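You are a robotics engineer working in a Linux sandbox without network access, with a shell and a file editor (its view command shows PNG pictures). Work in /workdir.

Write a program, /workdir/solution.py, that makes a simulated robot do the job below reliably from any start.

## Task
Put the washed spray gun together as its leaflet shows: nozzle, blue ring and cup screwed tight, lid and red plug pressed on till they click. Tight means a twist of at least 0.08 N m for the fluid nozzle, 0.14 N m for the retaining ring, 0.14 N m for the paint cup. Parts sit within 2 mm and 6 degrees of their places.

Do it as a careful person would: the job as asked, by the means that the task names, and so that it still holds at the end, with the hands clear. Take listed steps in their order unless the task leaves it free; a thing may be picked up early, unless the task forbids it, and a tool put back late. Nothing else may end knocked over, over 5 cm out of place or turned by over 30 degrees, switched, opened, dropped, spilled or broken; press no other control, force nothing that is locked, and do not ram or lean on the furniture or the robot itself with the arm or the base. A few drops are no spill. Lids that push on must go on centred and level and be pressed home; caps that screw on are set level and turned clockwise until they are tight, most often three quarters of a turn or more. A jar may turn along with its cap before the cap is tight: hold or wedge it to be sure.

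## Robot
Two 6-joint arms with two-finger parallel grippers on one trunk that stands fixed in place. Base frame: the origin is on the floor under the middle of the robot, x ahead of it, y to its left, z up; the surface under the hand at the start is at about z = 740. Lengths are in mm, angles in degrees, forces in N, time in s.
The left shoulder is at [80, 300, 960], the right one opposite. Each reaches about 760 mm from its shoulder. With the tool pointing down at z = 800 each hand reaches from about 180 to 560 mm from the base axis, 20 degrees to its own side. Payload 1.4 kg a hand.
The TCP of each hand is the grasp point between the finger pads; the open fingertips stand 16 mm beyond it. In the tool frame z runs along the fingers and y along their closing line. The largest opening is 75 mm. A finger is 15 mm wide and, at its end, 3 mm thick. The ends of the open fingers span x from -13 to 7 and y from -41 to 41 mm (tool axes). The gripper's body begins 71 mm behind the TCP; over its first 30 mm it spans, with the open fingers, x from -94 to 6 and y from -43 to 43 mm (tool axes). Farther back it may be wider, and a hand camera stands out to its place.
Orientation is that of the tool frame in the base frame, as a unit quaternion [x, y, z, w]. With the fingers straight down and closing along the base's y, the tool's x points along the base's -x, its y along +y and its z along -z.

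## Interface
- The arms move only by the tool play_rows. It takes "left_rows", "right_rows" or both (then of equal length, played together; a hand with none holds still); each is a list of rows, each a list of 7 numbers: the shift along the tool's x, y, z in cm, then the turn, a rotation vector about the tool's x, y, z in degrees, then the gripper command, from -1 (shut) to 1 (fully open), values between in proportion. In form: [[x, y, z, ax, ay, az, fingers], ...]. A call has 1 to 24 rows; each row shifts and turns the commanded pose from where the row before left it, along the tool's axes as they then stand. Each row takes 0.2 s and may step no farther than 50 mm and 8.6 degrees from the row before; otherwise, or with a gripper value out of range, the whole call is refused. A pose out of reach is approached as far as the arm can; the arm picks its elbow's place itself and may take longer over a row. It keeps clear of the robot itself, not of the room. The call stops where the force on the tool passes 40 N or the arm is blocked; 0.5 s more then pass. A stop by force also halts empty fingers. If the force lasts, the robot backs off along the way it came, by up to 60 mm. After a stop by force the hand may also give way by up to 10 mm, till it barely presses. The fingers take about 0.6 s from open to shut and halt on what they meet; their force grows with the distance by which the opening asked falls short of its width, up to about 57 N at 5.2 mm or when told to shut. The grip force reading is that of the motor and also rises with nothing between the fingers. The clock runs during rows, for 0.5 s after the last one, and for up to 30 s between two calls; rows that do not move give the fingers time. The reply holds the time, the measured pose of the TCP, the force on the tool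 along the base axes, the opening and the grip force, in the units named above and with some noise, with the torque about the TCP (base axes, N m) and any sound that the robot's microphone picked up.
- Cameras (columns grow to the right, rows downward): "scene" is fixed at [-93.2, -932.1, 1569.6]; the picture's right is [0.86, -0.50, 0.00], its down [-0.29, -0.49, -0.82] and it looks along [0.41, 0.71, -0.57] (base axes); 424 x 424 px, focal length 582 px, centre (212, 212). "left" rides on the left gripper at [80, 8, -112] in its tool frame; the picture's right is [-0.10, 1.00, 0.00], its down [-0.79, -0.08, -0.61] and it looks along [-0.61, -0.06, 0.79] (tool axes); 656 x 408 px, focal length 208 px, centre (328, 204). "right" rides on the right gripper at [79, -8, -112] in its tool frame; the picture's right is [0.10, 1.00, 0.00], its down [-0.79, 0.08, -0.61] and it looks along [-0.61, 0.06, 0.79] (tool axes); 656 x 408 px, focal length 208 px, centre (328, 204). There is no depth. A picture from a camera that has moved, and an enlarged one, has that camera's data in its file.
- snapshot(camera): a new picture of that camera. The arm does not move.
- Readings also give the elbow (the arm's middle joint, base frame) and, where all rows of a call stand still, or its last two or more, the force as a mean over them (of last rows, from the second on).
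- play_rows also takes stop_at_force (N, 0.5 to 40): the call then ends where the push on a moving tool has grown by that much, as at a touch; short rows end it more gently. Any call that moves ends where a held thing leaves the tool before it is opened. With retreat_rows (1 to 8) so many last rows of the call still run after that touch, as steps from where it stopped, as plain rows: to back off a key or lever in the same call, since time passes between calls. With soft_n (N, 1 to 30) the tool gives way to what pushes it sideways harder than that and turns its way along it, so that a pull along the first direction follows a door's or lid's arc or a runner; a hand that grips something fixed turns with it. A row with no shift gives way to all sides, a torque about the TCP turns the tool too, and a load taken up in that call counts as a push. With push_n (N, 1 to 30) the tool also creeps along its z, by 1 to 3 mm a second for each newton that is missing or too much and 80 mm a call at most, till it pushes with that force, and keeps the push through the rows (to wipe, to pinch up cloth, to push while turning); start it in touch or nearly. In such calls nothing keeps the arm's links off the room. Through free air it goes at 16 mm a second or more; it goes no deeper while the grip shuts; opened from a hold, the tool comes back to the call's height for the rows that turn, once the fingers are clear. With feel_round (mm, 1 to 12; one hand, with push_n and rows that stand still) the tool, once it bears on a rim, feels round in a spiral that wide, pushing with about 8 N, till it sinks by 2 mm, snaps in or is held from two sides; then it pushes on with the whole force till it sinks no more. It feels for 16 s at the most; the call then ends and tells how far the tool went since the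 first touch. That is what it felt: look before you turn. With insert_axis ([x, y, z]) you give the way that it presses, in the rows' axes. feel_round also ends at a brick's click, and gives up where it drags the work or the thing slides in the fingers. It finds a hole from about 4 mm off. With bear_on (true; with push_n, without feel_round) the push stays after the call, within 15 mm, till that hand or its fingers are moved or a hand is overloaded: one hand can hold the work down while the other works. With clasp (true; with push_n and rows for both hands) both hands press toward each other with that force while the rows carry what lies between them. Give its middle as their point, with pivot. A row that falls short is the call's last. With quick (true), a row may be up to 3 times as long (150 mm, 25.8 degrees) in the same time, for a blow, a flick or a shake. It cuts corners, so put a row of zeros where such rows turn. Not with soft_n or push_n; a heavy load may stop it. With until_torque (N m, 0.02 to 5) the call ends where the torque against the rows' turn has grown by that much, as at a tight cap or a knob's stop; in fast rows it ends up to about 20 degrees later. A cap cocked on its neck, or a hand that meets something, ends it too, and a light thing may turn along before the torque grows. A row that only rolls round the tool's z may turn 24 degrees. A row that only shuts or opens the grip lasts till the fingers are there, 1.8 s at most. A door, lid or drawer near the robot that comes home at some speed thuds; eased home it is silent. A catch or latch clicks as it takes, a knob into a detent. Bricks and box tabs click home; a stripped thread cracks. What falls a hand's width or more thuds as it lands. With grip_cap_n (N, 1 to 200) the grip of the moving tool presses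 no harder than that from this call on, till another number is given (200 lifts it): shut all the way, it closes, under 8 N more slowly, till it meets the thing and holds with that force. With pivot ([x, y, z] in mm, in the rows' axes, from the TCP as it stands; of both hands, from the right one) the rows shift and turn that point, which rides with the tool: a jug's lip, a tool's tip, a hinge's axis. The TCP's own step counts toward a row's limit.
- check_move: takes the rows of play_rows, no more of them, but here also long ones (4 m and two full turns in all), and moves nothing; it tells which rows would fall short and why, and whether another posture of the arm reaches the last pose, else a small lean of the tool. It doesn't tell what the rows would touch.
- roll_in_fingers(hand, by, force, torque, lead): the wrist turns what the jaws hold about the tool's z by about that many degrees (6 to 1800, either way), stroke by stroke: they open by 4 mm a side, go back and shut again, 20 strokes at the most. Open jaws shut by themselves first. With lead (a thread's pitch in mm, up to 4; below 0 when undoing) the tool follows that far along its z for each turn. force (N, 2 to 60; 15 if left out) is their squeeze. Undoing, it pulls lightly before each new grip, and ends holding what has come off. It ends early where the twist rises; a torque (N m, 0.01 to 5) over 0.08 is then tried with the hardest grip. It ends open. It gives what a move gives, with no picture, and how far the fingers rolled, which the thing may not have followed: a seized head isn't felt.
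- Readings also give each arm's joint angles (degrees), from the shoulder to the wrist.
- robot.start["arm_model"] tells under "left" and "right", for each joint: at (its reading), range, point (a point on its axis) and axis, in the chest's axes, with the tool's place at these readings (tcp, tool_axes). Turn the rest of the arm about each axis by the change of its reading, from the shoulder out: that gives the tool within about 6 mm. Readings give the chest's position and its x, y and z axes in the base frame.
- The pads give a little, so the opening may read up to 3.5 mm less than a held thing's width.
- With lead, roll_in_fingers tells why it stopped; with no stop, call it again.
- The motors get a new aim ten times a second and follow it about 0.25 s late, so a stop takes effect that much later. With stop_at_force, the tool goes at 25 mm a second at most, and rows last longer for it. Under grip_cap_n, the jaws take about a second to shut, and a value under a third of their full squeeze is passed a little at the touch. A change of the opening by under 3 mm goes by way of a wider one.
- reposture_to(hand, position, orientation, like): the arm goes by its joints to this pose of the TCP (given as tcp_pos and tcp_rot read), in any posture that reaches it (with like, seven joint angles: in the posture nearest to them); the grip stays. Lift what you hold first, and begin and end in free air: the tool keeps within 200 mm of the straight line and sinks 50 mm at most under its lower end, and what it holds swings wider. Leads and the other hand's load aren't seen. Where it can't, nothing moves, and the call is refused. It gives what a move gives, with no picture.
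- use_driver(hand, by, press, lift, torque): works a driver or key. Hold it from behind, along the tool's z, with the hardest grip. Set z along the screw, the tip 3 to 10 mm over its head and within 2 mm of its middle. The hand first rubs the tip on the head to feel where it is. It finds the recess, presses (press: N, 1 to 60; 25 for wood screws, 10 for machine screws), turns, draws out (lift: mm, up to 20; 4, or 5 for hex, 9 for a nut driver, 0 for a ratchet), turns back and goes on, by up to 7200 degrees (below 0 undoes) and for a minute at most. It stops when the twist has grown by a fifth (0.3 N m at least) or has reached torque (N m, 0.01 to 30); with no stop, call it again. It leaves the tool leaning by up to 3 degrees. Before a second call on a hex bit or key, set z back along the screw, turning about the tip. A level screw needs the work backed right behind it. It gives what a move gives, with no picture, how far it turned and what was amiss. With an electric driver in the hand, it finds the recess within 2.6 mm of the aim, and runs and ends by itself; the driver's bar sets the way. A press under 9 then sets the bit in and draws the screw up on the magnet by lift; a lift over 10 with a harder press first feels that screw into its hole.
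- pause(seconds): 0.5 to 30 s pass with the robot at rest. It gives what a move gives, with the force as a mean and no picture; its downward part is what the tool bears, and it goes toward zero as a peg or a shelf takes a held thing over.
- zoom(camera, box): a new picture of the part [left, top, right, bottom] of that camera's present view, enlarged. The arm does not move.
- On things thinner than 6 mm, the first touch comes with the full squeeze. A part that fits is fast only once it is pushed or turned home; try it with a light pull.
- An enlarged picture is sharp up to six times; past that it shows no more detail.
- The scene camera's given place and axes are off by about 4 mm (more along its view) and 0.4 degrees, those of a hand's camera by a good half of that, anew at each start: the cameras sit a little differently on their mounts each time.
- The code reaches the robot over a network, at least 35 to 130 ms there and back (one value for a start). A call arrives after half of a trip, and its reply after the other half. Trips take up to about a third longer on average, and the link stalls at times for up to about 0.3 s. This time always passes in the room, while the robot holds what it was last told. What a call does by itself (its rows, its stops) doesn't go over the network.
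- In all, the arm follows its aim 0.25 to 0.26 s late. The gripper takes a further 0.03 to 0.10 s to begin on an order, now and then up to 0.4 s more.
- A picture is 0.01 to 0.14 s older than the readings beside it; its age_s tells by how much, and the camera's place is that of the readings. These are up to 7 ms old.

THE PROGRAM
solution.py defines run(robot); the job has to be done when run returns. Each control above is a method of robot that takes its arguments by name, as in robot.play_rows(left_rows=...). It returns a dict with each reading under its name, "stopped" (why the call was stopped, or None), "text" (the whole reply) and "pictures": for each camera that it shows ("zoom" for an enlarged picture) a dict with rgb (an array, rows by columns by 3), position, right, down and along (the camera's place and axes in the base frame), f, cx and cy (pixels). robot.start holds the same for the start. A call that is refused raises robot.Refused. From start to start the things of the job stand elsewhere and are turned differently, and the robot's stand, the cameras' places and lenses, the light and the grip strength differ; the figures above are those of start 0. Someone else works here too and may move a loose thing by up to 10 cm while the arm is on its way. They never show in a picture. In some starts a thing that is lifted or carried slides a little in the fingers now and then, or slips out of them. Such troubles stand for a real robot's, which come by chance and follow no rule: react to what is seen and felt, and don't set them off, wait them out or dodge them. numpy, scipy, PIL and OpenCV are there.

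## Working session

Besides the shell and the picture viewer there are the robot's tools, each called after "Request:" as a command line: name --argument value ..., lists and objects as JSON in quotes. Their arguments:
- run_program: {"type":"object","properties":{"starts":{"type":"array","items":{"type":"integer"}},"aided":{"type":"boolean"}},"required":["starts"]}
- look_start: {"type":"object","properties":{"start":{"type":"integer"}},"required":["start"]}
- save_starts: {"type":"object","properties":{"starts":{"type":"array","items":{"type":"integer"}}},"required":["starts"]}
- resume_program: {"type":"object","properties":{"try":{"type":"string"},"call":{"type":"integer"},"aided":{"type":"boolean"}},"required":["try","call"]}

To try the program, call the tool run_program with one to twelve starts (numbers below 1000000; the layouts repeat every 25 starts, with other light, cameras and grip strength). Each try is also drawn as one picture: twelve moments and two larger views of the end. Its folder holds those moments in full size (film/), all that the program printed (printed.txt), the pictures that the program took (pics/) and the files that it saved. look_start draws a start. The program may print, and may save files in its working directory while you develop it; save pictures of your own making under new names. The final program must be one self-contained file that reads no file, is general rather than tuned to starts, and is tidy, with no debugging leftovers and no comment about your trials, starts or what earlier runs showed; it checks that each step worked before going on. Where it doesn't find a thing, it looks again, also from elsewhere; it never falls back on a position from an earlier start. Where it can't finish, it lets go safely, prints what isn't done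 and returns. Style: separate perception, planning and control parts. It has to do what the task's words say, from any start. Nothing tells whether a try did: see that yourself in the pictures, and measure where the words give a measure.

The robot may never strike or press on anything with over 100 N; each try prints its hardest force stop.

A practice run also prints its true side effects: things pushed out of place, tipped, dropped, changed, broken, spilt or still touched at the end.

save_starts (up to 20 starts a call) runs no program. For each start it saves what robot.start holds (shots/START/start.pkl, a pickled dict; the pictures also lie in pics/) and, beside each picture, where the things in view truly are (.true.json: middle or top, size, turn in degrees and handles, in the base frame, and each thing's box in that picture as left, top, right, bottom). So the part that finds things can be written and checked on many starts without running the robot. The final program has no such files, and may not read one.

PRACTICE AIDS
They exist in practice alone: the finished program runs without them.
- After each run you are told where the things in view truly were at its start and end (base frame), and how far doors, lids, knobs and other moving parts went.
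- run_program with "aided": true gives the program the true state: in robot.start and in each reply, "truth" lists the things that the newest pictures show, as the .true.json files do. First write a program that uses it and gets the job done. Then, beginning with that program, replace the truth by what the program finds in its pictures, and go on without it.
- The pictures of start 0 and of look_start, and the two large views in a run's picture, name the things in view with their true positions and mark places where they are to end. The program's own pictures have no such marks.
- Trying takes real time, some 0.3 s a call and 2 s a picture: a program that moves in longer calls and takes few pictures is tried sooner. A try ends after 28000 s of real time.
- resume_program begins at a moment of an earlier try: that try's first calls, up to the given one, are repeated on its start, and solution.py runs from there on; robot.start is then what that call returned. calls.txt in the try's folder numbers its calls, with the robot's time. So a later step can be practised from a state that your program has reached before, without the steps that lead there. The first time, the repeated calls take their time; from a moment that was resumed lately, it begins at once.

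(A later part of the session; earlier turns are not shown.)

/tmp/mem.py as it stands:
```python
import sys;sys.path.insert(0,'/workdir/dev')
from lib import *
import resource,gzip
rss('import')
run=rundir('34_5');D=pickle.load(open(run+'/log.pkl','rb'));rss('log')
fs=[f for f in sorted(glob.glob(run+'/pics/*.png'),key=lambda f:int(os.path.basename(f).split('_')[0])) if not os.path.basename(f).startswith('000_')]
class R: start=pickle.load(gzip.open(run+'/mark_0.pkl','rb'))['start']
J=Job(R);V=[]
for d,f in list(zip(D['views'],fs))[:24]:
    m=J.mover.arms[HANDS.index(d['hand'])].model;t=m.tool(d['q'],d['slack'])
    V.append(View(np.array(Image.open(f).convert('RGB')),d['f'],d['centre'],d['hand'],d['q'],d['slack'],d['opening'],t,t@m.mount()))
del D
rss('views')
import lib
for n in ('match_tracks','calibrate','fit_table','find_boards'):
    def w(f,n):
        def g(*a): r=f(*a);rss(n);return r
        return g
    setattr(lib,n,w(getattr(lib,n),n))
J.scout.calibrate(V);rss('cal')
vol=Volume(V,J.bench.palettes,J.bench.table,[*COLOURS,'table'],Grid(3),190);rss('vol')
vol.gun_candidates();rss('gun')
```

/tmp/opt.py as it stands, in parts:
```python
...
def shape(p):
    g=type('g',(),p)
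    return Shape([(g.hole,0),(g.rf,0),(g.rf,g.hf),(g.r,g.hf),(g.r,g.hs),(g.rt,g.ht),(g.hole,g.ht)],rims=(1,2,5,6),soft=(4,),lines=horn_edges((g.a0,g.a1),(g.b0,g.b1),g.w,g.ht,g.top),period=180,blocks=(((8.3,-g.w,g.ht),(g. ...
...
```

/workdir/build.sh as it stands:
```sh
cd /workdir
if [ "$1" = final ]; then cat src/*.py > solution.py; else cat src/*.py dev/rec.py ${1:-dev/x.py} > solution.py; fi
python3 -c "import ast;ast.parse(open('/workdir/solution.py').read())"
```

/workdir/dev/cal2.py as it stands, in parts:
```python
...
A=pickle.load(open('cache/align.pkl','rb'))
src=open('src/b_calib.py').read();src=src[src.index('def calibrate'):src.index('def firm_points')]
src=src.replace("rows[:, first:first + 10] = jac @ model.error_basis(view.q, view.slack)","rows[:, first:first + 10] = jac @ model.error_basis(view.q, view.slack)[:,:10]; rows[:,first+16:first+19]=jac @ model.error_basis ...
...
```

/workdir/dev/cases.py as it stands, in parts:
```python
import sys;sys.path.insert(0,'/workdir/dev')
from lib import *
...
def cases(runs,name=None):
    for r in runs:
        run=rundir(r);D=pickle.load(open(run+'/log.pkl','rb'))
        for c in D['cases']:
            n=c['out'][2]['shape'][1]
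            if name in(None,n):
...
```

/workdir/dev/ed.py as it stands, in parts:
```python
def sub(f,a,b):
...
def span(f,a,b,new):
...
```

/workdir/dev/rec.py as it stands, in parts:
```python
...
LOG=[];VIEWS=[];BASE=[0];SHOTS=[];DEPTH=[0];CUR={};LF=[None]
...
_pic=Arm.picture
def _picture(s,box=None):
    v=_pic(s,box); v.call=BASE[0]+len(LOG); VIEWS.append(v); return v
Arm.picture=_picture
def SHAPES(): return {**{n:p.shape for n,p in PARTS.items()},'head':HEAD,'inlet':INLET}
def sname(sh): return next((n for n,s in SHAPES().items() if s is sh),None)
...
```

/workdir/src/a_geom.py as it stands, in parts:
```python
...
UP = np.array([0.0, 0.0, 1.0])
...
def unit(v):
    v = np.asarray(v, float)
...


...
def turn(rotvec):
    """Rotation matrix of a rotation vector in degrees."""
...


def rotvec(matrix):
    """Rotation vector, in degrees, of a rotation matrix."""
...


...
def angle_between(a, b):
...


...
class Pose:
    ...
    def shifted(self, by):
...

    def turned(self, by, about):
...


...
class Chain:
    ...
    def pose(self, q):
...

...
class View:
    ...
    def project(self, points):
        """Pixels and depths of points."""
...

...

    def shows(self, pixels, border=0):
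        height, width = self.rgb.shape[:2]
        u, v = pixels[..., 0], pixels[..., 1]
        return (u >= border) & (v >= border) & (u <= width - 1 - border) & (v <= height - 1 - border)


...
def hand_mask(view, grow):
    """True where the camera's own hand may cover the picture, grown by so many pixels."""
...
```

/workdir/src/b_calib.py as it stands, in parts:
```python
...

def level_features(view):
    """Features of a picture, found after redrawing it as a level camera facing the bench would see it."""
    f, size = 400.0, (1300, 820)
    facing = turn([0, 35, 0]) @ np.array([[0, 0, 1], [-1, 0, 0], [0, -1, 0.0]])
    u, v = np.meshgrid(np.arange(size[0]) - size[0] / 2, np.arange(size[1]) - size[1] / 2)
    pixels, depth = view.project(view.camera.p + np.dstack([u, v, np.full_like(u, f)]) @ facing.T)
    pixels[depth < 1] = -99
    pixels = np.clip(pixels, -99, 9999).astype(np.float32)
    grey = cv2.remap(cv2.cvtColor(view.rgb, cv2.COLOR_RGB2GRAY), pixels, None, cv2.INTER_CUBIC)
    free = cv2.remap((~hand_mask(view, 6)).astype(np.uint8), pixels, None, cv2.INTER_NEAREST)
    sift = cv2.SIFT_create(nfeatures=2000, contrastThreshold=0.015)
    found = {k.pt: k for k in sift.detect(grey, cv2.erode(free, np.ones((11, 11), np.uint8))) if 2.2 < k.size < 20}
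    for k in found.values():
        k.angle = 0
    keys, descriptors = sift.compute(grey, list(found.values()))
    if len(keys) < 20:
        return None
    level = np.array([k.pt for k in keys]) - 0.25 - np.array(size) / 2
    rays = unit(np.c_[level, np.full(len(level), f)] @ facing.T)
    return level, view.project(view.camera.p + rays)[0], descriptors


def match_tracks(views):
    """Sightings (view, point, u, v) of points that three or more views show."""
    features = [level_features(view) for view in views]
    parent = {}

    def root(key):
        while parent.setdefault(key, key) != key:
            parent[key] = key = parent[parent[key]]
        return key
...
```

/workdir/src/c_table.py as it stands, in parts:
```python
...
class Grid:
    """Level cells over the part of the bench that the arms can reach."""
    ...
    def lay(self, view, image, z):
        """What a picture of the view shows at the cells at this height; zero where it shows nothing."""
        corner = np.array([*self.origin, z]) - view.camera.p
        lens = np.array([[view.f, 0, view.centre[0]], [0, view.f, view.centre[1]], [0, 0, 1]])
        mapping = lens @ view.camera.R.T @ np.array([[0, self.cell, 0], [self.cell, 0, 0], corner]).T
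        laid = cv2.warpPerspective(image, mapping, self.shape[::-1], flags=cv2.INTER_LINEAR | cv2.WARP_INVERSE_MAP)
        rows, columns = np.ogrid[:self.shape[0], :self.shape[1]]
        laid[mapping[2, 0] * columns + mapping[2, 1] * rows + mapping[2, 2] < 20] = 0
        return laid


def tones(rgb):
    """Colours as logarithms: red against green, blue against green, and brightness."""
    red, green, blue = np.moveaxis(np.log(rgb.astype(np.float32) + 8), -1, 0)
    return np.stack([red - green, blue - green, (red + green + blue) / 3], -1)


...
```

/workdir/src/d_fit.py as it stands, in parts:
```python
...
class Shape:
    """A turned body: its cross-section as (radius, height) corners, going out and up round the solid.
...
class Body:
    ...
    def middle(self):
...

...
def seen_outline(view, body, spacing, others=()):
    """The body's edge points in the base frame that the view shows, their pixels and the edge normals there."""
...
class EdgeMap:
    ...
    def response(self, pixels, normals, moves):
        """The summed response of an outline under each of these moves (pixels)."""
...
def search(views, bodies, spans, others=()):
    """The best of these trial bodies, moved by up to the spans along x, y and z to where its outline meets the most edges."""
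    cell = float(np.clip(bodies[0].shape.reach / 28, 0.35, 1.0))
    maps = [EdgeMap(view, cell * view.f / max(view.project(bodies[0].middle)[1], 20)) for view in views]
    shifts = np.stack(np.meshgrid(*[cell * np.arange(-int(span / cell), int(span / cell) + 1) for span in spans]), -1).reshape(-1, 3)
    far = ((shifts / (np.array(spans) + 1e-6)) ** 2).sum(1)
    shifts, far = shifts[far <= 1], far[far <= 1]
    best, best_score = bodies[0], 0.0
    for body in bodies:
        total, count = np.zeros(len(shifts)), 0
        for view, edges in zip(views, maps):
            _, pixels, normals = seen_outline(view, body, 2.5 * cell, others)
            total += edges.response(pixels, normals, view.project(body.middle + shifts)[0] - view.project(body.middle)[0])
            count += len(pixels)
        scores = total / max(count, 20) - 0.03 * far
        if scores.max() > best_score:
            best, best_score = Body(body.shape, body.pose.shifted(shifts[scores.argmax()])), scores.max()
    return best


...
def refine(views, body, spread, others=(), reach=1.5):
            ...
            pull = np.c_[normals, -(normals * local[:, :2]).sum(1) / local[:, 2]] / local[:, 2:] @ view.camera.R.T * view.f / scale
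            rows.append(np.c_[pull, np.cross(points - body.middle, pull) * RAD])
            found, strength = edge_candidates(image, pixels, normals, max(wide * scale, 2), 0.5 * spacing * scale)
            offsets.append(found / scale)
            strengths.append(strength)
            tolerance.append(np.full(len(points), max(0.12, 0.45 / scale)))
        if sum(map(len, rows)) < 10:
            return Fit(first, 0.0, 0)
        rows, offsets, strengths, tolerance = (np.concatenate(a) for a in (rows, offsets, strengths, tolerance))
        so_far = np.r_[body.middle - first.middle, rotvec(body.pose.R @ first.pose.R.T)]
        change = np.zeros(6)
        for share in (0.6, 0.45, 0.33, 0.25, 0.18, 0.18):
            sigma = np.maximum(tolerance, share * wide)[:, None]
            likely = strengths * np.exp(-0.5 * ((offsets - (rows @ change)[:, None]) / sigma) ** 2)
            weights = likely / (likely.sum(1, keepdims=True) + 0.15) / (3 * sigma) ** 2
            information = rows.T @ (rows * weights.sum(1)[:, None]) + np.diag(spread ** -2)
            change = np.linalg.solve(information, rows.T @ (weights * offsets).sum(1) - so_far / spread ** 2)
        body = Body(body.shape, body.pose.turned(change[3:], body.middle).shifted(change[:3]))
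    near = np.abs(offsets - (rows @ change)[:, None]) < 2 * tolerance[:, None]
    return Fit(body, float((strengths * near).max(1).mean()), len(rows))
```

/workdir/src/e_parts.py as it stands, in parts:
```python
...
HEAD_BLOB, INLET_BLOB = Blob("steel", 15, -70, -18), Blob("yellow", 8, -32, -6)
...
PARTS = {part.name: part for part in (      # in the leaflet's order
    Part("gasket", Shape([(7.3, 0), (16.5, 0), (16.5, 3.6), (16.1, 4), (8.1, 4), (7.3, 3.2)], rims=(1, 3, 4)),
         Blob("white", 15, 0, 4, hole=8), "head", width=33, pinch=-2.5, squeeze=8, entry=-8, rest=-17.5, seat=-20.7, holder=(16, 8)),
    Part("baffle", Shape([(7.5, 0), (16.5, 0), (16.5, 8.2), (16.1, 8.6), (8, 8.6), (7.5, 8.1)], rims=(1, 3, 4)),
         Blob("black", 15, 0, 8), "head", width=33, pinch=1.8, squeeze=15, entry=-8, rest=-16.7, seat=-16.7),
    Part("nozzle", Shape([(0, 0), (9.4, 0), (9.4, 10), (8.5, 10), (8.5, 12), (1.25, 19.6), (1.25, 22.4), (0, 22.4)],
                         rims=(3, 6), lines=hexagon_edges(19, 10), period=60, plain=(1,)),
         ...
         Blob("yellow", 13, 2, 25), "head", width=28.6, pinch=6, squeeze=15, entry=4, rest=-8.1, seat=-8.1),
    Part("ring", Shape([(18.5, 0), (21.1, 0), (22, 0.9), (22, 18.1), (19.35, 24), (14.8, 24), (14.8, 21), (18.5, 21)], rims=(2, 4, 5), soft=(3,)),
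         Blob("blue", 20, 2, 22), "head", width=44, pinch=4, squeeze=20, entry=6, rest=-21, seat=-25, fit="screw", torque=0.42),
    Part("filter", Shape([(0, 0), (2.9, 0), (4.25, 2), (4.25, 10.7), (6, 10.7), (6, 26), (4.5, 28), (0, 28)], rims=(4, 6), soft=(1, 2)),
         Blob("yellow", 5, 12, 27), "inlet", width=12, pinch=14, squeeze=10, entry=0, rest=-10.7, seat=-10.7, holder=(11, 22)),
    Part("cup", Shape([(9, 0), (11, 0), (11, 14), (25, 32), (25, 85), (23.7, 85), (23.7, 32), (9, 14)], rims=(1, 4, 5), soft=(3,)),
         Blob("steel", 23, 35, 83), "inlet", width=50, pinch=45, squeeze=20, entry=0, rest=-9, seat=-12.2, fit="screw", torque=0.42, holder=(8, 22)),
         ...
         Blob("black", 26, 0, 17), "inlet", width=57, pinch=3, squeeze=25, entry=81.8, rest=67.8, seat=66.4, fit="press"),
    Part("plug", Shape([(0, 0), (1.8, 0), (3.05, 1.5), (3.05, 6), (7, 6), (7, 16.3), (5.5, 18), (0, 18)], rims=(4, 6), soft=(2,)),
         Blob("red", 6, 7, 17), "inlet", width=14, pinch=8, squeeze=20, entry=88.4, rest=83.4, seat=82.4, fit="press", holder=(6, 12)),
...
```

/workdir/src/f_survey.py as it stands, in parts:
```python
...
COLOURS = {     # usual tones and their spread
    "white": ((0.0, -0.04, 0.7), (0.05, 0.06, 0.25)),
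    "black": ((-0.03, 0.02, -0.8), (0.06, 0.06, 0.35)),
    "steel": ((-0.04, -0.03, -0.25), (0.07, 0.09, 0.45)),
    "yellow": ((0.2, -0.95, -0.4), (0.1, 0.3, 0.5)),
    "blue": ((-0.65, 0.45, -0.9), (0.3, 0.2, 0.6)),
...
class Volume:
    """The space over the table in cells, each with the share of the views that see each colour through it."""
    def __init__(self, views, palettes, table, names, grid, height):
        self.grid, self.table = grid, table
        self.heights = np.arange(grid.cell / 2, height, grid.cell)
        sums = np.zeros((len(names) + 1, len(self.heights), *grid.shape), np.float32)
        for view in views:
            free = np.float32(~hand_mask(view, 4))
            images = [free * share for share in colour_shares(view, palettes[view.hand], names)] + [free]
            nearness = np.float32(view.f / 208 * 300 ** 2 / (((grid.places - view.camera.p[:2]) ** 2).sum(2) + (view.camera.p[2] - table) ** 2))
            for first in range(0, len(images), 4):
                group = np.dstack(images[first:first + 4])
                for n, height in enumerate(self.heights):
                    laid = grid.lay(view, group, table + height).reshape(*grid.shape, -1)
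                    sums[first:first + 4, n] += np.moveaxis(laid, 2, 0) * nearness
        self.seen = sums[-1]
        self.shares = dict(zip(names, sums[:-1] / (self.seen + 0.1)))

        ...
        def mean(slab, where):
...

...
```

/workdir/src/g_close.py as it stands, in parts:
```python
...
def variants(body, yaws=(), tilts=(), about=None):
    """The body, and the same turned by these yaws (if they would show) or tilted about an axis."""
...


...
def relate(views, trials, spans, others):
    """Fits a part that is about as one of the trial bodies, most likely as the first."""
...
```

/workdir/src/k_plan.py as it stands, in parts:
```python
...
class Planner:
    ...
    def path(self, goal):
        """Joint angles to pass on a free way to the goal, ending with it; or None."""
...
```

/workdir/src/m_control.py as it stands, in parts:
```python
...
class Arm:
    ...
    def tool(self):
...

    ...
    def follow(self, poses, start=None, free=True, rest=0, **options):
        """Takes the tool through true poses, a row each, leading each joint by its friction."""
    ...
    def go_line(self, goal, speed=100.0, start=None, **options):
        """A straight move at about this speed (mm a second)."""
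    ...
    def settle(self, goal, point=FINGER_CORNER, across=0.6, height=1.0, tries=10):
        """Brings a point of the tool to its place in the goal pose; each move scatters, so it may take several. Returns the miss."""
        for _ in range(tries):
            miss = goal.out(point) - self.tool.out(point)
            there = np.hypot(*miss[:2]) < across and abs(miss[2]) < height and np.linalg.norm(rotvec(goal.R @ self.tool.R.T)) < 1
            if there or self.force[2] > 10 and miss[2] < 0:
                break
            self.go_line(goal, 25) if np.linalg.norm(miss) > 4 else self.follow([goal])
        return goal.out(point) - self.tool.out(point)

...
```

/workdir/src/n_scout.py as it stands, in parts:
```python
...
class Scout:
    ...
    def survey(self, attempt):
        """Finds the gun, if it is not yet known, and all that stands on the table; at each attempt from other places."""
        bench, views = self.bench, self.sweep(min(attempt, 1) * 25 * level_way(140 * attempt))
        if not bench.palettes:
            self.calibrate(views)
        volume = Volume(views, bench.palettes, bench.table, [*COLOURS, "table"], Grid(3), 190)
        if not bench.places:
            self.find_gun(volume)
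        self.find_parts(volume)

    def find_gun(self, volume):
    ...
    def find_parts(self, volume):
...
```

View /tmp/m.png

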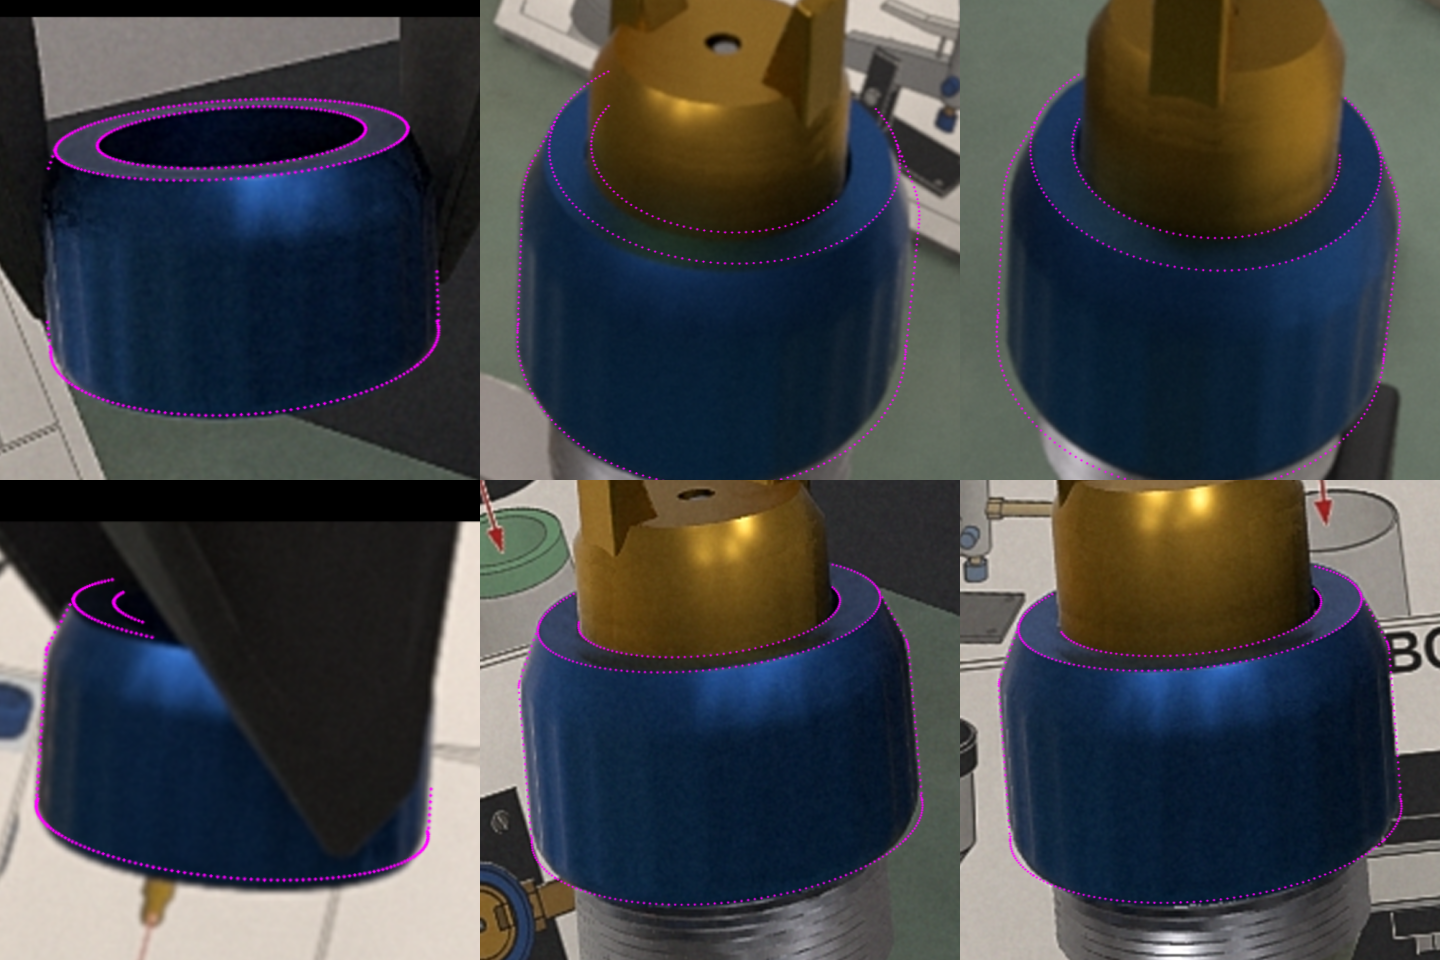

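```bash
cd /workdir && cat > /tmp/e.py <<'E'
import sys;sys.path.insert(0,'/workdir/dev')
from ed import *
sub('e_parts.py','Shape([(18.5, 0), (21.1, 0), (22, 0.9), (22, 18.1), (19.35, 24), (14.8, 24), (14.8, 21), (18.5, 21)], rims=(2, 4, 5), soft=(3,))','Shape([(18.5, 0), (21.2, 0), (22, 2.2), (22, 18.1), (19.35, 24), (14.8, 24), (14.8, 20.4), (18.5, 20.4)], rims=(1, 4, 5), soft=(2, 3))')
sub('e_parts.py','rest=-21, seat=-25,','rest=-20.6, seat=-24.4,')
sub('e_parts.py','(8.5, 12), (1.25, 19.6)','(8.5, 12), (1.25, 20.2)')
sub('e_parts.py','[(0, 0), (2.9, 0), (4.25, 2), (4.25, 10.7), (6, 10.7), (6, 26), (4.5, 28), (0, 28)]','[(0, 0), (2.9, 0), (4.25, 2.4), (4.25, 11), (6, 11), (6, 26), (4.3, 28), (0, 28)]')
sub('e_parts.py','rest=-10.7, seat=-10.7','rest=-11, seat=-11')
sub('e_parts.py','(11, 14), (25, 32), (25, 85), (23.7, 85), (23.7, 32), (9, 14)]','(11, 14.3), (25, 32.3), (25, 85), (23.3, 85), (23.3, 32.3), (9, 14.3)]')
sub('e_parts.py','[(0, 0), (1.8, 0), (3.05, 1.5), (3.05, 6), (7, 6), (7, 16.3), (5.5, 18), (0, 18)]','[(0, 0), (1.8, 0), (2.9, 1.5), (2.9, 6), (6.85, 6), (6.85, 16.7), (5.5, 18.1), (0, 18.1)]')
sub('e_parts.py','(16.5, 3.6), (16.1, 4), (8.1, 4), (7.3, 3.2)','(16.5, 3.6), (16.3, 3.8), (8.1, 3.8), (7.3, 3.2)')
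sub('d_fit.py','''        total, count = np.zeros(len(shifts)), 0
        for view, edges in zip(views, maps):
            _, pixels, normals = seen_outline(view, body, 2.5 * cell, others)
            total += edges.response(pixels, normals, view.project(body.middle + shifts)[0] - view.project(body.middle)[0])
            count += len(pixels)
        scores = total / max(count, 20) - 0.03 * far
''','''        scores = -0.03 * far
        for view, edges in zip(views, maps):
            _, pixels, normals = seen_outline(view, body, 2.5 * cell, others)
            moves = view.project(body.middle + shifts)[0] - view.project(body.middle)[0]
            scores += edges.response(pixels, normals, moves) / max(len(pixels), 20) / len(views)
''')
sub('d_fit.py','''        rows, offsets, strengths, tolerance = (np.concatenate(a) for a in (rows, offsets, strengths, tolerance))
''','''        votes = np.concatenate([np.full(len(r), 1 / max(len(r), 50)) for r in rows])     # each view counts alike
        rows, offsets, strengths, tolerance = (np.concatenate(a) for a in (rows, offsets, strengths, tolerance))
''')
sub('d_fit.py','float((strengths * near).max(1).mean())','float(np.average((strengths * near).max(1), weights=votes))')
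# memory
span('b_calib.py','def level_features(view):','def match_tracks','''def level_features(view):
    """Features of a picture, found after redrawing it as a level camera facing the bench would see it."""
    f, size = 400.0, (650, 820)
    facing = turn([0, 35, 0]) @ np.array([[0, 0, 1], [-1, 0, 0], [0, -1, 0.0]])
    layers = np.dstack([cv2.cvtColor(view.rgb, cv2.COLOR_RGB2GRAY), 255 * np.uint8(~hand_mask(view, 6))])
    sift = cv2.SIFT_create(nfeatures=1200, contrastThreshold=0.015)
    level, descriptors = [], []
    for corner in ((-size[0], -size[1] / 2), (0, -size[1] / 2)):       # half by half, which takes less memory
        plane = facing @ np.array([[1, 0, corner[0]], [0, 1, corner[1]], [0, 0, f]])
        grey, free = cv2.split(view.redraw(layers, plane, size, cv2.INTER_CUBIC))
        found = {k.pt: k for k in sift.detect(grey, cv2.erode(np.uint8(free > 127), np.ones((11, 11), np.uint8))) if 2.2 < k.size < 20}
        for k in found.values():
            k.angle = 0
        if found:
            keys, described = sift.compute(grey, list(found.values()))
            level += [np.add(k.pt, corner) - 0.25 for k in keys]
            descriptors += list(described)
    if len(level) < 20:
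        return None
    rays = unit(np.c_[level, np.full(len(level), f)] @ facing.T)
    return np.array(level), view.project(view.camera.p + rays)[0], np.array(descriptors)


''')
sub('a_geom.py','''    def shows(self, pixels, border=0):''','''    def redraw(self, image, plane, size, smoothing=cv2.INTER_LINEAR):
        """A picture of this view on another plane; zero where it shows nothing. plane: the way from the camera for (column, row, 1)."""
        lens = np.array([[self.f, 0, self.centre[0]], [0, self.f, self.centre[1]], [0, 0, 1]])
        mapping = lens @ self.camera.R.T @ plane
        drawn = cv2.warpPerspective(image, mapping, size, flags=smoothing | cv2.WARP_INVERSE_MAP)
        rows, columns = np.ogrid[:size[1], :size[0]]
        drawn[mapping[2, 0] * columns + mapping[2, 1] * rows + mapping[2, 2] < 20] = 0
        return drawn

    def shows(self, pixels, border=0):''')
span('c_table.py','        lens = np.array(','\n\ndef tones','''        return view.redraw(image, np.array([[0, self.cell, 0], [self.cell, 0, 0], corner]).T, self.shape[::-1])
''')
sub('f_survey.py','''        self.shares = dict(zip(names, sums[:-1] / (self.seen + 0.1)))''','''        sums[:-1] /= self.seen + 0.1
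        self.shares = dict(zip(names, sums[:-1]))''')
sub('n_scout.py','''        volume = Volume(views, bench.palettes, bench.table, [*COLOURS, "table"], Grid(3), 190)
        if not bench.places:
            self.find_gun(volume)
        self.find_parts(volume)
''','''        if not bench.places:
            self.find_gun(Volume(views, bench.palettes, bench.table, [HEAD_BLOB.colour, INLET_BLOB.colour], Grid(3), 190))
        self.find_parts(Volume(views, bench.palettes, bench.table, [*COLOURS, "table"], Grid(3), 111))
''')
sub('m_control.py','''            there = np.hypot(*miss[:2]) < across and abs(miss[2]) < height and np.linalg.norm(rotvec(goal.R @ self.tool.R.T)) < 1
            if there or self.force[2] > 10 and miss[2] < 0:
                break
            self.go_line(goal, 25) if np.linalg.norm(miss) > 4 else self.follow([goal])''','''            twist = np.linalg.norm(rotvec(goal.R @ self.tool.R.T))
            if np.hypot(*miss[:2]) < across and abs(miss[2]) < height and twist < 1 or self.force[2] > 10 and miss[2] < 0:
                break
            self.go_line(goal, 25) if max(np.linalg.norm(miss), twist) > 4 else self.follow([goal])''')
sub('dev/rec.py','v=_pic(s,box); v.call=BASE[0]+len(LOG); VIEWS.append(v); return v','v=_pic(s,box); v.call=BASE[0]+len(LOG); VIEWS.append(v)\n    for o in VIEWS[:-45]: o.rgb=None\n    return v')
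E
cp src/b_calib.py /tmp/b_old.py; python3 /tmp/e.py; sed -i 's/^vol=Volume.*/Volume(V,J.bench.palettes,J.bench.table,["steel","yellow"],Grid(3),190).gun_candidates();rss("gun");vol=Volume(V,J.bench.palettes,J.bench.table,[*COLOURS,"table"],Grid(3),111);rss("vol");print([a.model.params for a in J.mover.arms],J.bench.table);d=pickle.load(gzip.open(sorted(glob.glob(run+"\/mark_[1-9]*"))[0],"rb"));print([a["params"] for a in d["arms"]])/; /^vol.gun_cand/d' /tmp/mem.py; python3 /tmp/mem.py
cat > dev/bench.py <<'E'
import sys;sys.path.insert(0,'/workdir/dev')
from cases import *
rng=np.random.default_rng(0);R={}
for c in cases(sys.argv[1].split(','),sys.argv[3] if len(sys.argv)>3 else None):
    n=c['name'];part=PARTS[n];t=c['truth'].split()
    if not t: continue
    true=np.array([float(x) for x in t[1:4]])-({'head':[475,-60,921],'inlet':[475,-145,868.5]}[part.place])+c['others'][-1].pose.p
    held=c['spans'][0]>5;b=c['trials'][0];v=c['views'][0];trials=c['trials'];k=float(sys.argv[2])
    if held and k:
        b=b.turned(v.tool.R[:,1]*rng.uniform(-15,15)*k);b=Body(b.shape,b.pose.shifted(v.tool.R@(k*rng.uniform(-1,1,3)*[5,1,5])))
        trials=variants(b,(-6,6),(-24,-16,-8,8,16,24),v.tool.R[:,1])
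    f=relate(c['views'],trials,c['spans'],c['others']);e=np.r_[f.body.middle[:2],f.body.pose.p[2]]-true
    te=abs(angle_between(f.body.axis,UP)-float(t[5][1:]))
    R.setdefault(n,[]).append([*e,te,f.support])
    if np.hypot(*e[:2])>1.6 or abs(e[2])>1.6 or te>3: print('  BAD',c['run'],c['calls'],n,held,e,round(te,1),round(f.support,2))
for n,r in R.items(): r=np.array(r);print(n,len(r),'mean',r.mean(0),'sd',r.std(0),'min s %.2f'%r[:,4].min())
E
(python3 dev/bench.py 33_0,33_1,33_3,34_5,34_9,34_11 0 > /tmp/o1.txt & python3 dev/bench.py 33_0,33_1,33_3,34_5,34_9,34_11 1 > /tmp/o2.txt; wait); cat /tmp/o1.txt /tmp/o2.txt
```

```text
import 90 90 0.5
log 109 109 0.5
views 134 123 0.8
match_tracks 257 171 17.4
calibrate 257 171 18.5
fit_table 257 156 20.5
find_boards 257 167 20.6
cal 257 167 20.6
gun 257 175 23.3
vol 264 264 27.3
[array([-0.11,  0.2 , -0.26, -2.49, -1.44, -1.04,  0.03,  0.03,  0.26,  0.11,  3.22, -0.53, -1.74,  1.27, -3.2 ,  1.79,  0.26,  0.17,  0.07]), array([ 0.75, -0.06, -0.14,  2.22,  1.71, -4.39,  0.03,  0.04,  0.35,  0.16,  1.77, -1.09, -0.77, -3.2 , -1.39,  2.17, -0.11,  0.11,  0.01])] 733.1862119018687
[array([-0.16,  0.18, -0.23, -2.48, -1.44, -1.05,  0.04,  0.03,  0.26,  0.11,  3.78, -0.13, -1.51,  1.29, -3.23,  1.83,  0.26,  0.17,  0.08]), array([ 0.78, -0.06, -0.17,  2.26,  1.72, -4.39,  0.03,  0.04,  0.34,  0.16,  2.72, -0.7 , -0.8 , -3.17, -1.36,  2.1 , -0.12,  0.1 ,  0.01])]
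  BAD 33_0 [734, 735] ring False [-2.17  1.15  1.07] 2.1 0.41
  BAD 34_5 [101, 102] gasket True [-2.97 -0.99  2.29] 0.9 0.68
  BAD 34_5 [323, 324] air cap True [-0.04 -0.29  1.98] 0.6 0.67
  BAD 34_5 [547, 548] cup True [-0.47  0.09  1.69] 0.4 0.67
  BAD 34_9 [518, 519] cup True [-0.04 -0.14  1.79] 0.5 0.7
gasket 32 mean [-0.08 -0.03  0.51  0.53  0.82] sd [0.59 0.34 0.48 0.26 0.09] min s 0.55
baffle 30 mean [ 0.08 -0.14  0.59  0.45  0.74] sd [0.36 0.33 0.35 0.37 0.08] min s 0.52
nozzle 24 mean [-0.13  0.12  0.15  0.58  0.71] sd [0.23 0.24 0.29 0.65 0.07] min s 0.54
air cap 40 mean [ 0.16 -0.09  0.21  0.39  0.62] sd [0.36 0.37 0.52 0.39 0.06] min s 0.47
ring 20 mean [ 0.13 -0.08  0.44  0.57  0.61] sd [0.64 0.38 0.63 0.43 0.07] min s 0.41
filter 12 mean [-0.01 -0.01  0.38  0.47  0.72] sd [0.31 0.32 0.33 0.28 0.05] min s 0.62
cup 18 mean [-0.01 -0.04  0.25  0.31  0.67] sd [0.27 0.22 0.63 0.22 0.06] min s 0.53
strainer 13 mean [0.26 0.1  0.12 0.21 0.7 ] sd [0.28 0.31 0.21 0.19 0.06] min s 0.55
lid 15 mean [0.34 0.09 0.12 0.23 0.69] sd [0.28 0.25 0.37 0.12 0.07] min s 0.58
plug 14 mean [-0.17 -0.02 -0.04  0.56  0.64] sd [0.31 0.25 0.25 0.31 0.04] min s 0.58
  BAD 33_0 [734, 735] ring False [-2.17  1.15  1.07] 2.1 0.41
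  BAD 33_3 [120, 121] gasket True [ 3.33 -2.7   1.58] 1.9 0.39
  BAD 34_5 [101, 102] gasket True [-2.29 -0.61  1.37] 3.7 0.54
  BAD 34_5 [323, 324] air cap True [-0.05 -0.29  1.98] 0.6 0.67
  BAD 34_5 [547, 548] cup True [-0.47  0.08  1.69] 0.4 0.66
  BAD 34_9 [207, 208] nozzle True [-2.55  2.9   1.44] 0.9 0.55
  BAD 34_9 [361, 362] ring True [ 1.86  0.45 -0.65] 1.9 0.53
  BAD 34_9 [493, 494] filter True [-0.09  0.14  1.27] 8.7 0.58
  BAD 34_9 [518, 519] cup True [-0.04 -0.14  1.79] 0.5 0.7
gasket 32 mean [ 0.06 -0.06  0.54  0.73  0.8 ] sd [0.79 0.54 0.4  0.73 0.12] min s 0.39
baffle 30 mean [ 0.09 -0.14  0.59  0.45  0.73] sd [0.36 0.33 0.35 0.38 0.08] min s 0.52
nozzle 24 mean [-0.22  0.23  0.18  0.62  0.71] sd [0.53 0.61 0.41 0.68 0.07] min s 0.55
air cap 40 mean [ 0.17 -0.1   0.19  0.37  0.62] sd [0.37 0.37 0.52 0.31 0.06] min s 0.46
ring 20 mean [ 0.18 -0.05  0.46  0.68  0.6 ] sd [0.72 0.39 0.6  0.5  0.07] min s 0.41
filter 12 mean [-0.02 -0.03  0.44  1.2   0.7 ] sd [0.31 0.31 0.41 2.29 0.06] min s 0.58
cup 18 mean [ 0.   -0.04  0.25  0.32  0.67] sd [0.28 0.23 0.64 0.23 0.06] min s 0.53
strainer 13 mean [0.22 0.09 0.12 0.28 0.7 ] sd [0.24 0.3  0.21 0.32 0.07] min s 0.54
lid 15 mean [0.34 0.09 0.12 0.22 0.69] sd [0.28 0.25 0.37 0.12 0.06] min s 0.58
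plug 14 mean [-0.12 -0.   -0.07  0.61  0.64] sd [0.29 0.25 0.28 0.36 0.03] min s 0.58
```

```bash
cd /workdir && ls && wc -l src/*.py dev/*.py && cat build.sh && cat dev/x.py && cat dev/rec.py
```

```text
build.sh
cache
dev
old
pics
runs
shots
solution.py
src
start0
   294 src/a_geom.py
   142 src/b_calib.py
    85 src/c_table.py
   293 src/d_fit.py
   103 src/e_parts.py
   155 src/f_survey.py
    69 src/g_close.py
    47 src/h_bench.py
   270 src/k_plan.py
   262 src/m_control.py
   186 src/n_scout.py
   301 src/o_fitter.py
    99 src/p_job.py
    44 dev/base.py
    16 dev/bench.py
    27 dev/cal2.py
    18 dev/cal3.py
     8 dev/calls.py
    18 dev/cam.py
    26 dev/cases.py
    50 dev/dims.py
    11 dev/e1.py
    31 dev/e2.py
    25 dev/e3.py
    17 dev/e3run.py
    13 dev/e4run.py
    14 dev/e5run.py
    23 dev/e6run.py
    14 dev/e7run.py
     4 dev/ed.py
    13 dev/err.py
    27 dev/feas.py
    38 dev/fit.py
    35 dev/kin.py
     5 dev/known1.py
    42 dev/lib.py
    13 dev/mont.py
    32 dev/optshape.py
    20 dev/plot.py
     8 dev/prep.py
     8 dev/prep2.py
    18 dev/prof.py
   143 dev/rec.py
    93 dev/sfm.py
     8 dev/shots.py
     7 dev/summ.py
     7 dev/track.py
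     9 dev/world1.py
     1 dev/x.py
    39 dev/x0.py
    31 dev/xlag.py
     8 dev/zoomcase.py
  3270 total
cd /workdir
if [ "$1" = final ]; then cat src/*.py > solution.py; else cat src/*.py dev/rec.py ${1:-dev/x.py} > solution.py; fi
python3 -c "import ast;ast.parse(open('/workdir/solution.py').read())"
RESUME=None

import pickle,glob,traceback,time,functools
from PIL import Image
np.set_printoptions(precision=2,suppress=True,linewidth=250)
LOG=[];VIEWS=[];BASE=[0];SHOTS=[];DEPTH=[0];CUR={};LF=[None]
def log(*a):
    if LF[0] is None: LF[0]=open('log.txt','w')
    print('%4d'%(BASE[0]+len(LOG))+' '*DEPTH[0],*a,file=LF[0],flush=True)
class Rec:
    def __init__(s,robot,start=None): s.r=robot; s.start=start or robot.start; s.Refused=robot.Refused; s.truth=robot.start.get('truth')
    def __getattr__(s,n):
        f=getattr(s.r,n)
        def g(**k):
            o=f(**k)
            LOG.append((n,k,{a:b for a,b in o.items() if a!='pictures'}))
            if 'truth' in o: s.truth=o['truth']
            if 'left the tool' in o.get('text',''): log('EVENT slip',[tr(n) for n in PARTS if n not in CUR['J'].done][:1])
            for l in o.get('text','').split('\n'):
                if l and not l.startswith(('t:','left_','right_','chest','picture','zoom','taken')) and 'allow a turn' not in l and 'cx and cy' not in l and 'taken' not in l: log('   >>',l[:160].replace('; the commanded pose is now the measured one',''))
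            return o
        return g
_pic=Arm.picture
def _picture(s,box=None):
    v=_pic(s,box); v.call=BASE[0]+len(LOG); VIEWS.append(v)
    for o in VIEWS[:-45]: o.rgb=None
    return v
Arm.picture=_picture
def SHAPES(): return {**{n:p.shape for n,p in PARTS.items()},'head':HEAD,'inlet':INLET}
def sname(sh): return next((n for n,s in SHAPES().items() if s is sh),None)
def plain(o):
    if isinstance(o,Shape): return ('S',sname(o),o.profile)
    if type(o).__name__ in ('Pose','Body','Obstacle','Grasp','Palette','Bench','Stack'): return ('O',type(o).__name__,{k:plain(v) for k,v in vars(o).items()})
    if isinstance(o,dict): return {k:plain(v) for k,v in o.items()}
    if isinstance(o,list): return [plain(v) for v in o]
    return o
def unplain(o):
    if isinstance(o,tuple) and o and isinstance(o[0],str):
        if o[0]=='S': return SHAPES()[o[1]] if o[1] else Shape(o[2],rims=())
        if o[0]=='O': c=globals()[o[1]];x=c.__new__(c);vars(x).update(unplain(o[2]));return x
    if isinstance(o,dict): return {k:unplain(v) for k,v in o.items()}
    if isinstance(o,list): return [unplain(v) for v in o]
    return o
def mark(J,tag):
    n=BASE[0]+len(LOG);log('== mark',tag,'call',n,'t',LOG and LOG[-1][2].get('t'),'cpu',round(time.process_time()))
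    st={k:v for k,v in J.mover.arms[0].robot.start.items()}
    st['pictures']={k:{**v,'rgb':np.zeros_like(v['rgb'])} for k,v in st['pictures'].items()}
    import gzip
    pickle.dump(dict(n=n,start=st,anchors=J.scout.anchors,bench=plain(vars(J.bench)),job={k:plain(v) for k,v in vars(J).items() if k not in('bench','mover','scout')},arms=[plain({**{k:v for k,v in vars(a).items() if k not in('robot','model','chain')},'params':a.model.params,'stand':a.model.stand,'trim':a.model.trim}) for a in J.mover.arms]),gzip.open(f'mark_{n}.pkl','wb'))
def restore(robot,run,n):
    import gzip
    d=pickle.load(gzip.open(f'/workdir/runs/{run}/mark_{n}.pkl','rb'));BASE[0]=d['n']
    J=Job(Rec(robot,d['start']));vars(J.bench).update(unplain(d['bench']));vars(J).update(unplain(d['job']));J.scout.anchors=d['anchors']
    for a,v in zip(J.mover.arms,d['arms']):
        v=unplain(v);a.model.params=v.pop('params');a.model.stand=v.pop('stand');a.model.trim=v.pop('trim');vars(a).update(v)
    return J
def show(views,bodies,text=''):
    for v in views:
        im=v.rgb.copy()
        for b,col in zip(bodies,[(255,0,255),(0,255,255)]+[(255,255,0)]*9):
            _,px,_=seen_outline(v,b,1.2,[o for o in bodies if o is not b])
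            for p in px: cv2.circle(im,tuple(np.round(p*16).astype(int).tolist()),12,col,-1,cv2.LINE_AA,4)
        im=np.ascontiguousarray(im[::-1,::-1]);cv2.putText(im,f'{v.call} {text}',(4,22),0,.7,(255,255,0),2)
        Image.fromarray(im).save(f'shot{v.call:04d}.jpg',quality=88)
def dump():
    vs=[dict(f=v.f,centre=v.centre,hand=v.hand,q=v.q,slack=v.slack,opening=v.opening,tool=(v.tool.p,v.tool.R),camera=(v.camera.p,v.camera.R),call=v.call,foreign=v.foreign and (v.foreign[0].p,v.foreign[0].R,v.foreign[1])) for v in VIEWS]
    pickle.dump(dict(log=LOG,views=vs,cases=CASES),open('log.pkl','wb'))
CASES=[]
TN={'gasket':'head gasket','baffle':'air baffle','nozzle':'fluid nozzle','air cap':'air cap','ring':'retaining ring','filter':'stick filter','cup':'paint cup','strainer':'paint strainer','lid':'cup lid','plug':'vent plug'}
def tr(name):
    t=[t for t in CUR['J'].mover.arms[0].robot.truth or [] if TN.get(name)==t['name']]
    return 'TRUE %d %d %d y%d t%d'%(*t[0]['centre'][:2],t[0]['foot_top_z'][0],t[0]['yaw'],t[0]['tilt']) if t else ''
def short(o):
    if isinstance(o,Fit): return f'Fit({short(o.body)} s{o.support:.2f} n{o.count})'
    if isinstance(o,Body): return f'{sname(o.shape)}{o.pose.p} y{o.yaw:.1f} t{angle_between(o.axis,UP):.1f}'
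    if isinstance(o,Part): return o.name
    if isinstance(o,Arm): return o.hand
    if isinstance(o,Grasp): return f'Grasp(take {o.take:.0f} lean {o.lean} open {o.opening} lift {o.lift} put {o.put:.0f} span {np.array(o.span)})'
    if isinstance(o,Pose): return f'P{o.p}'
    if isinstance(o,(float,np.floating)): return f'{o:.2f}'
    if isinstance(o,(list,tuple)): return '['+' '.join(short(x) for x in o[:4])+']'
    if isinstance(o,(int,str,bool,np.bool_,np.ndarray,np.integer)) or o is None: return str(o)
    return '_'
def trace(owner,name,after=None,enter=False):
    g=globals();f=g[name] if owner is None else getattr(owner,name,None)
    if f is None: return
    @functools.wraps(f)
    def w(*a,**k):
        if enter: log(name,*[short(x) for x in a[owner is not None:]]);DEPTH[0]+=1
        try: r=f(*a,**k)
        except Trouble as e: log('!!',name,e);raise
        finally: DEPTH[0]-=enter
        if after:
            t=after(r,*a,**k)
            if t is not None: log(name+':',t)
        return r
    if owner is None: g[name]=w
    else: setattr(owner,name,w)
def rel(part,body):
    b=CUR['J'].bench;return f'{body.pose.p-b.over_place(part,0)} tilt {body.axis[:2]/RAD}'+(f' line {b.out_of_line(body):.1f}' if part.lined_up else '')
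def st(F):
    a=F.arm;return (rel(F.part,a.held) if a.load else '')+f' F{a.force} T{a.torque[2]} op{a.opening} '+tr(F.part.name)
def _spot(r,view,palette,part,guess,span,*a):
    show([view],[r.body if r else guess],part.name+(' %.2f'%r.support if r else ' NONE'))
    return f'{part.name} {view.hand} guess {guess.pose.p} -> '+(f'{r.body.pose.p-guess.pose.p} y{r.body.yaw:.0f} s{r.support:.2f} n{r.count} c{CUR.get("c",0):.2f} ' if r else f'NONE ({short(CUR.get("fit"))} c{CUR.get("c",0):.2f}) ')+tr(part.name)
trace(None,'spot_part',_spot)
trace(None,'colour_match',lambda r,*a:CUR.update(c=r))
trace(None,'refine',lambda r,*a,**k:CUR.update(fit=r))
trace(None,'spot_place',lambda r,views,*a:(show(views,[r.body]),short(r))[1])
trace(None,'anchor',lambda r,view,place,span,*a:f'{view.hand} {r} span {span:.1f} s{CUR["fit"].support:.2f} n{CUR["fit"].count}')
def _relate(r,views,trials,spans,others):
    n=sname(r.body.shape);show(views,[r.body,others[-1]],n+' %.2f'%r.support)
    CASES.append(dict(calls=[v.call for v in views],trials=plain(trials),spans=spans,others=plain(others),out=plain(r.body),truth=tr(n)))
    return f'{n} {rel(PARTS[n],r.body)} moved {r.body.pose.p-trials[0].pose.p} s{r.support:.2f} n{r.count} {tr(n)}'
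trace(None,'relate',_relate)
for n in ('survey','find_gun','find_parts','all_in_place'): trace(Scout,n,enter=True)
trace(Scout,'calibrate',lambda r,s,v:f'{len(v)} views table {s.bench.table:.1f} boards {len(s.bench.boards)}')
trace(Scout,'find_parts',lambda r,s,v:'clutter '+' '.join(str(np.r_[o.pose.p[:2],2*np.array(o.half)].astype(int)) for o in s.bench.clutter))
trace(Scout,'aim_camera',lambda r,s,arm,point,*a:f'{arm.hand} {r} heading {bearing(point-arm.wide_view().camera.p):.0f} dist {np.linalg.norm(point-arm.wide_view().camera.p):.0f}')
trace(Fitter,'choose_grasp',lambda r,F,*a:f'{r} {short(F.arm)} {short(F.grasp)}')
for n in ('take_off','put_back','pick','bring','set_on','line_up','lower','press_home','start_thread','let_go','strokes','is_seated'): trace(Fitter,n,lambda r,F,*a,**k:short(r)+' '+st(F),enter=n not in('lower','let_go'))
trace(Fitter,'stroke',lambda r,F,pose,body,angle,gently:f'asked {angle:.0f} turned {r[0]:.0f} {r[1]} end F{LOG[-2][2][F.arm.hand+"_force"]} T{LOG[-2][2][F.arm.hand+"_wrist_torque"][2]} op{LOG[-2][2][F.arm.hand+"_opening"]} '+tr(F.part.name)+(' cap '+tr('air cap') if F.part.name=='ring' else ''))
trace(Arm,'take',lambda r,a,part,body:f'op{a.opening} F{a.force}')
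trace(Arm,'settle',lambda r,a,*x,**k:None if np.linalg.norm(r)<1.7 else f'miss {r} F{a.force}')
trace(Planner,'best_turning',lambda r,*a:short(r))
_mount=Job.mount
def mount(J,F,*a):
    name=F.part.name
    if not F.holds: mark(J,name)
    log('MOUNT',name,*a);DEPTH[0]=1
    try: return _mount(J,F,*a)
    except Trouble as e: log('!! TROUBLE',name,e);raise
    finally: DEPTH[0]=0
Job.mount=mount
_init=Job.__init__
def _jinit(J,robot): _init(J,robot);CUR['J']=J
Job.__init__=_jinit
_run=run
def run(robot):
    try:
        if RESUME: restore(robot,*RESUME).carry_out()
        else: _run(Rec(robot))
    except Exception: t=traceback.format_exc();log(t);print(t[-90:])
    log('END cpu',round(time.process_time()),CUR['J'].done);print('done',len(CUR['J'].done));dump()
```

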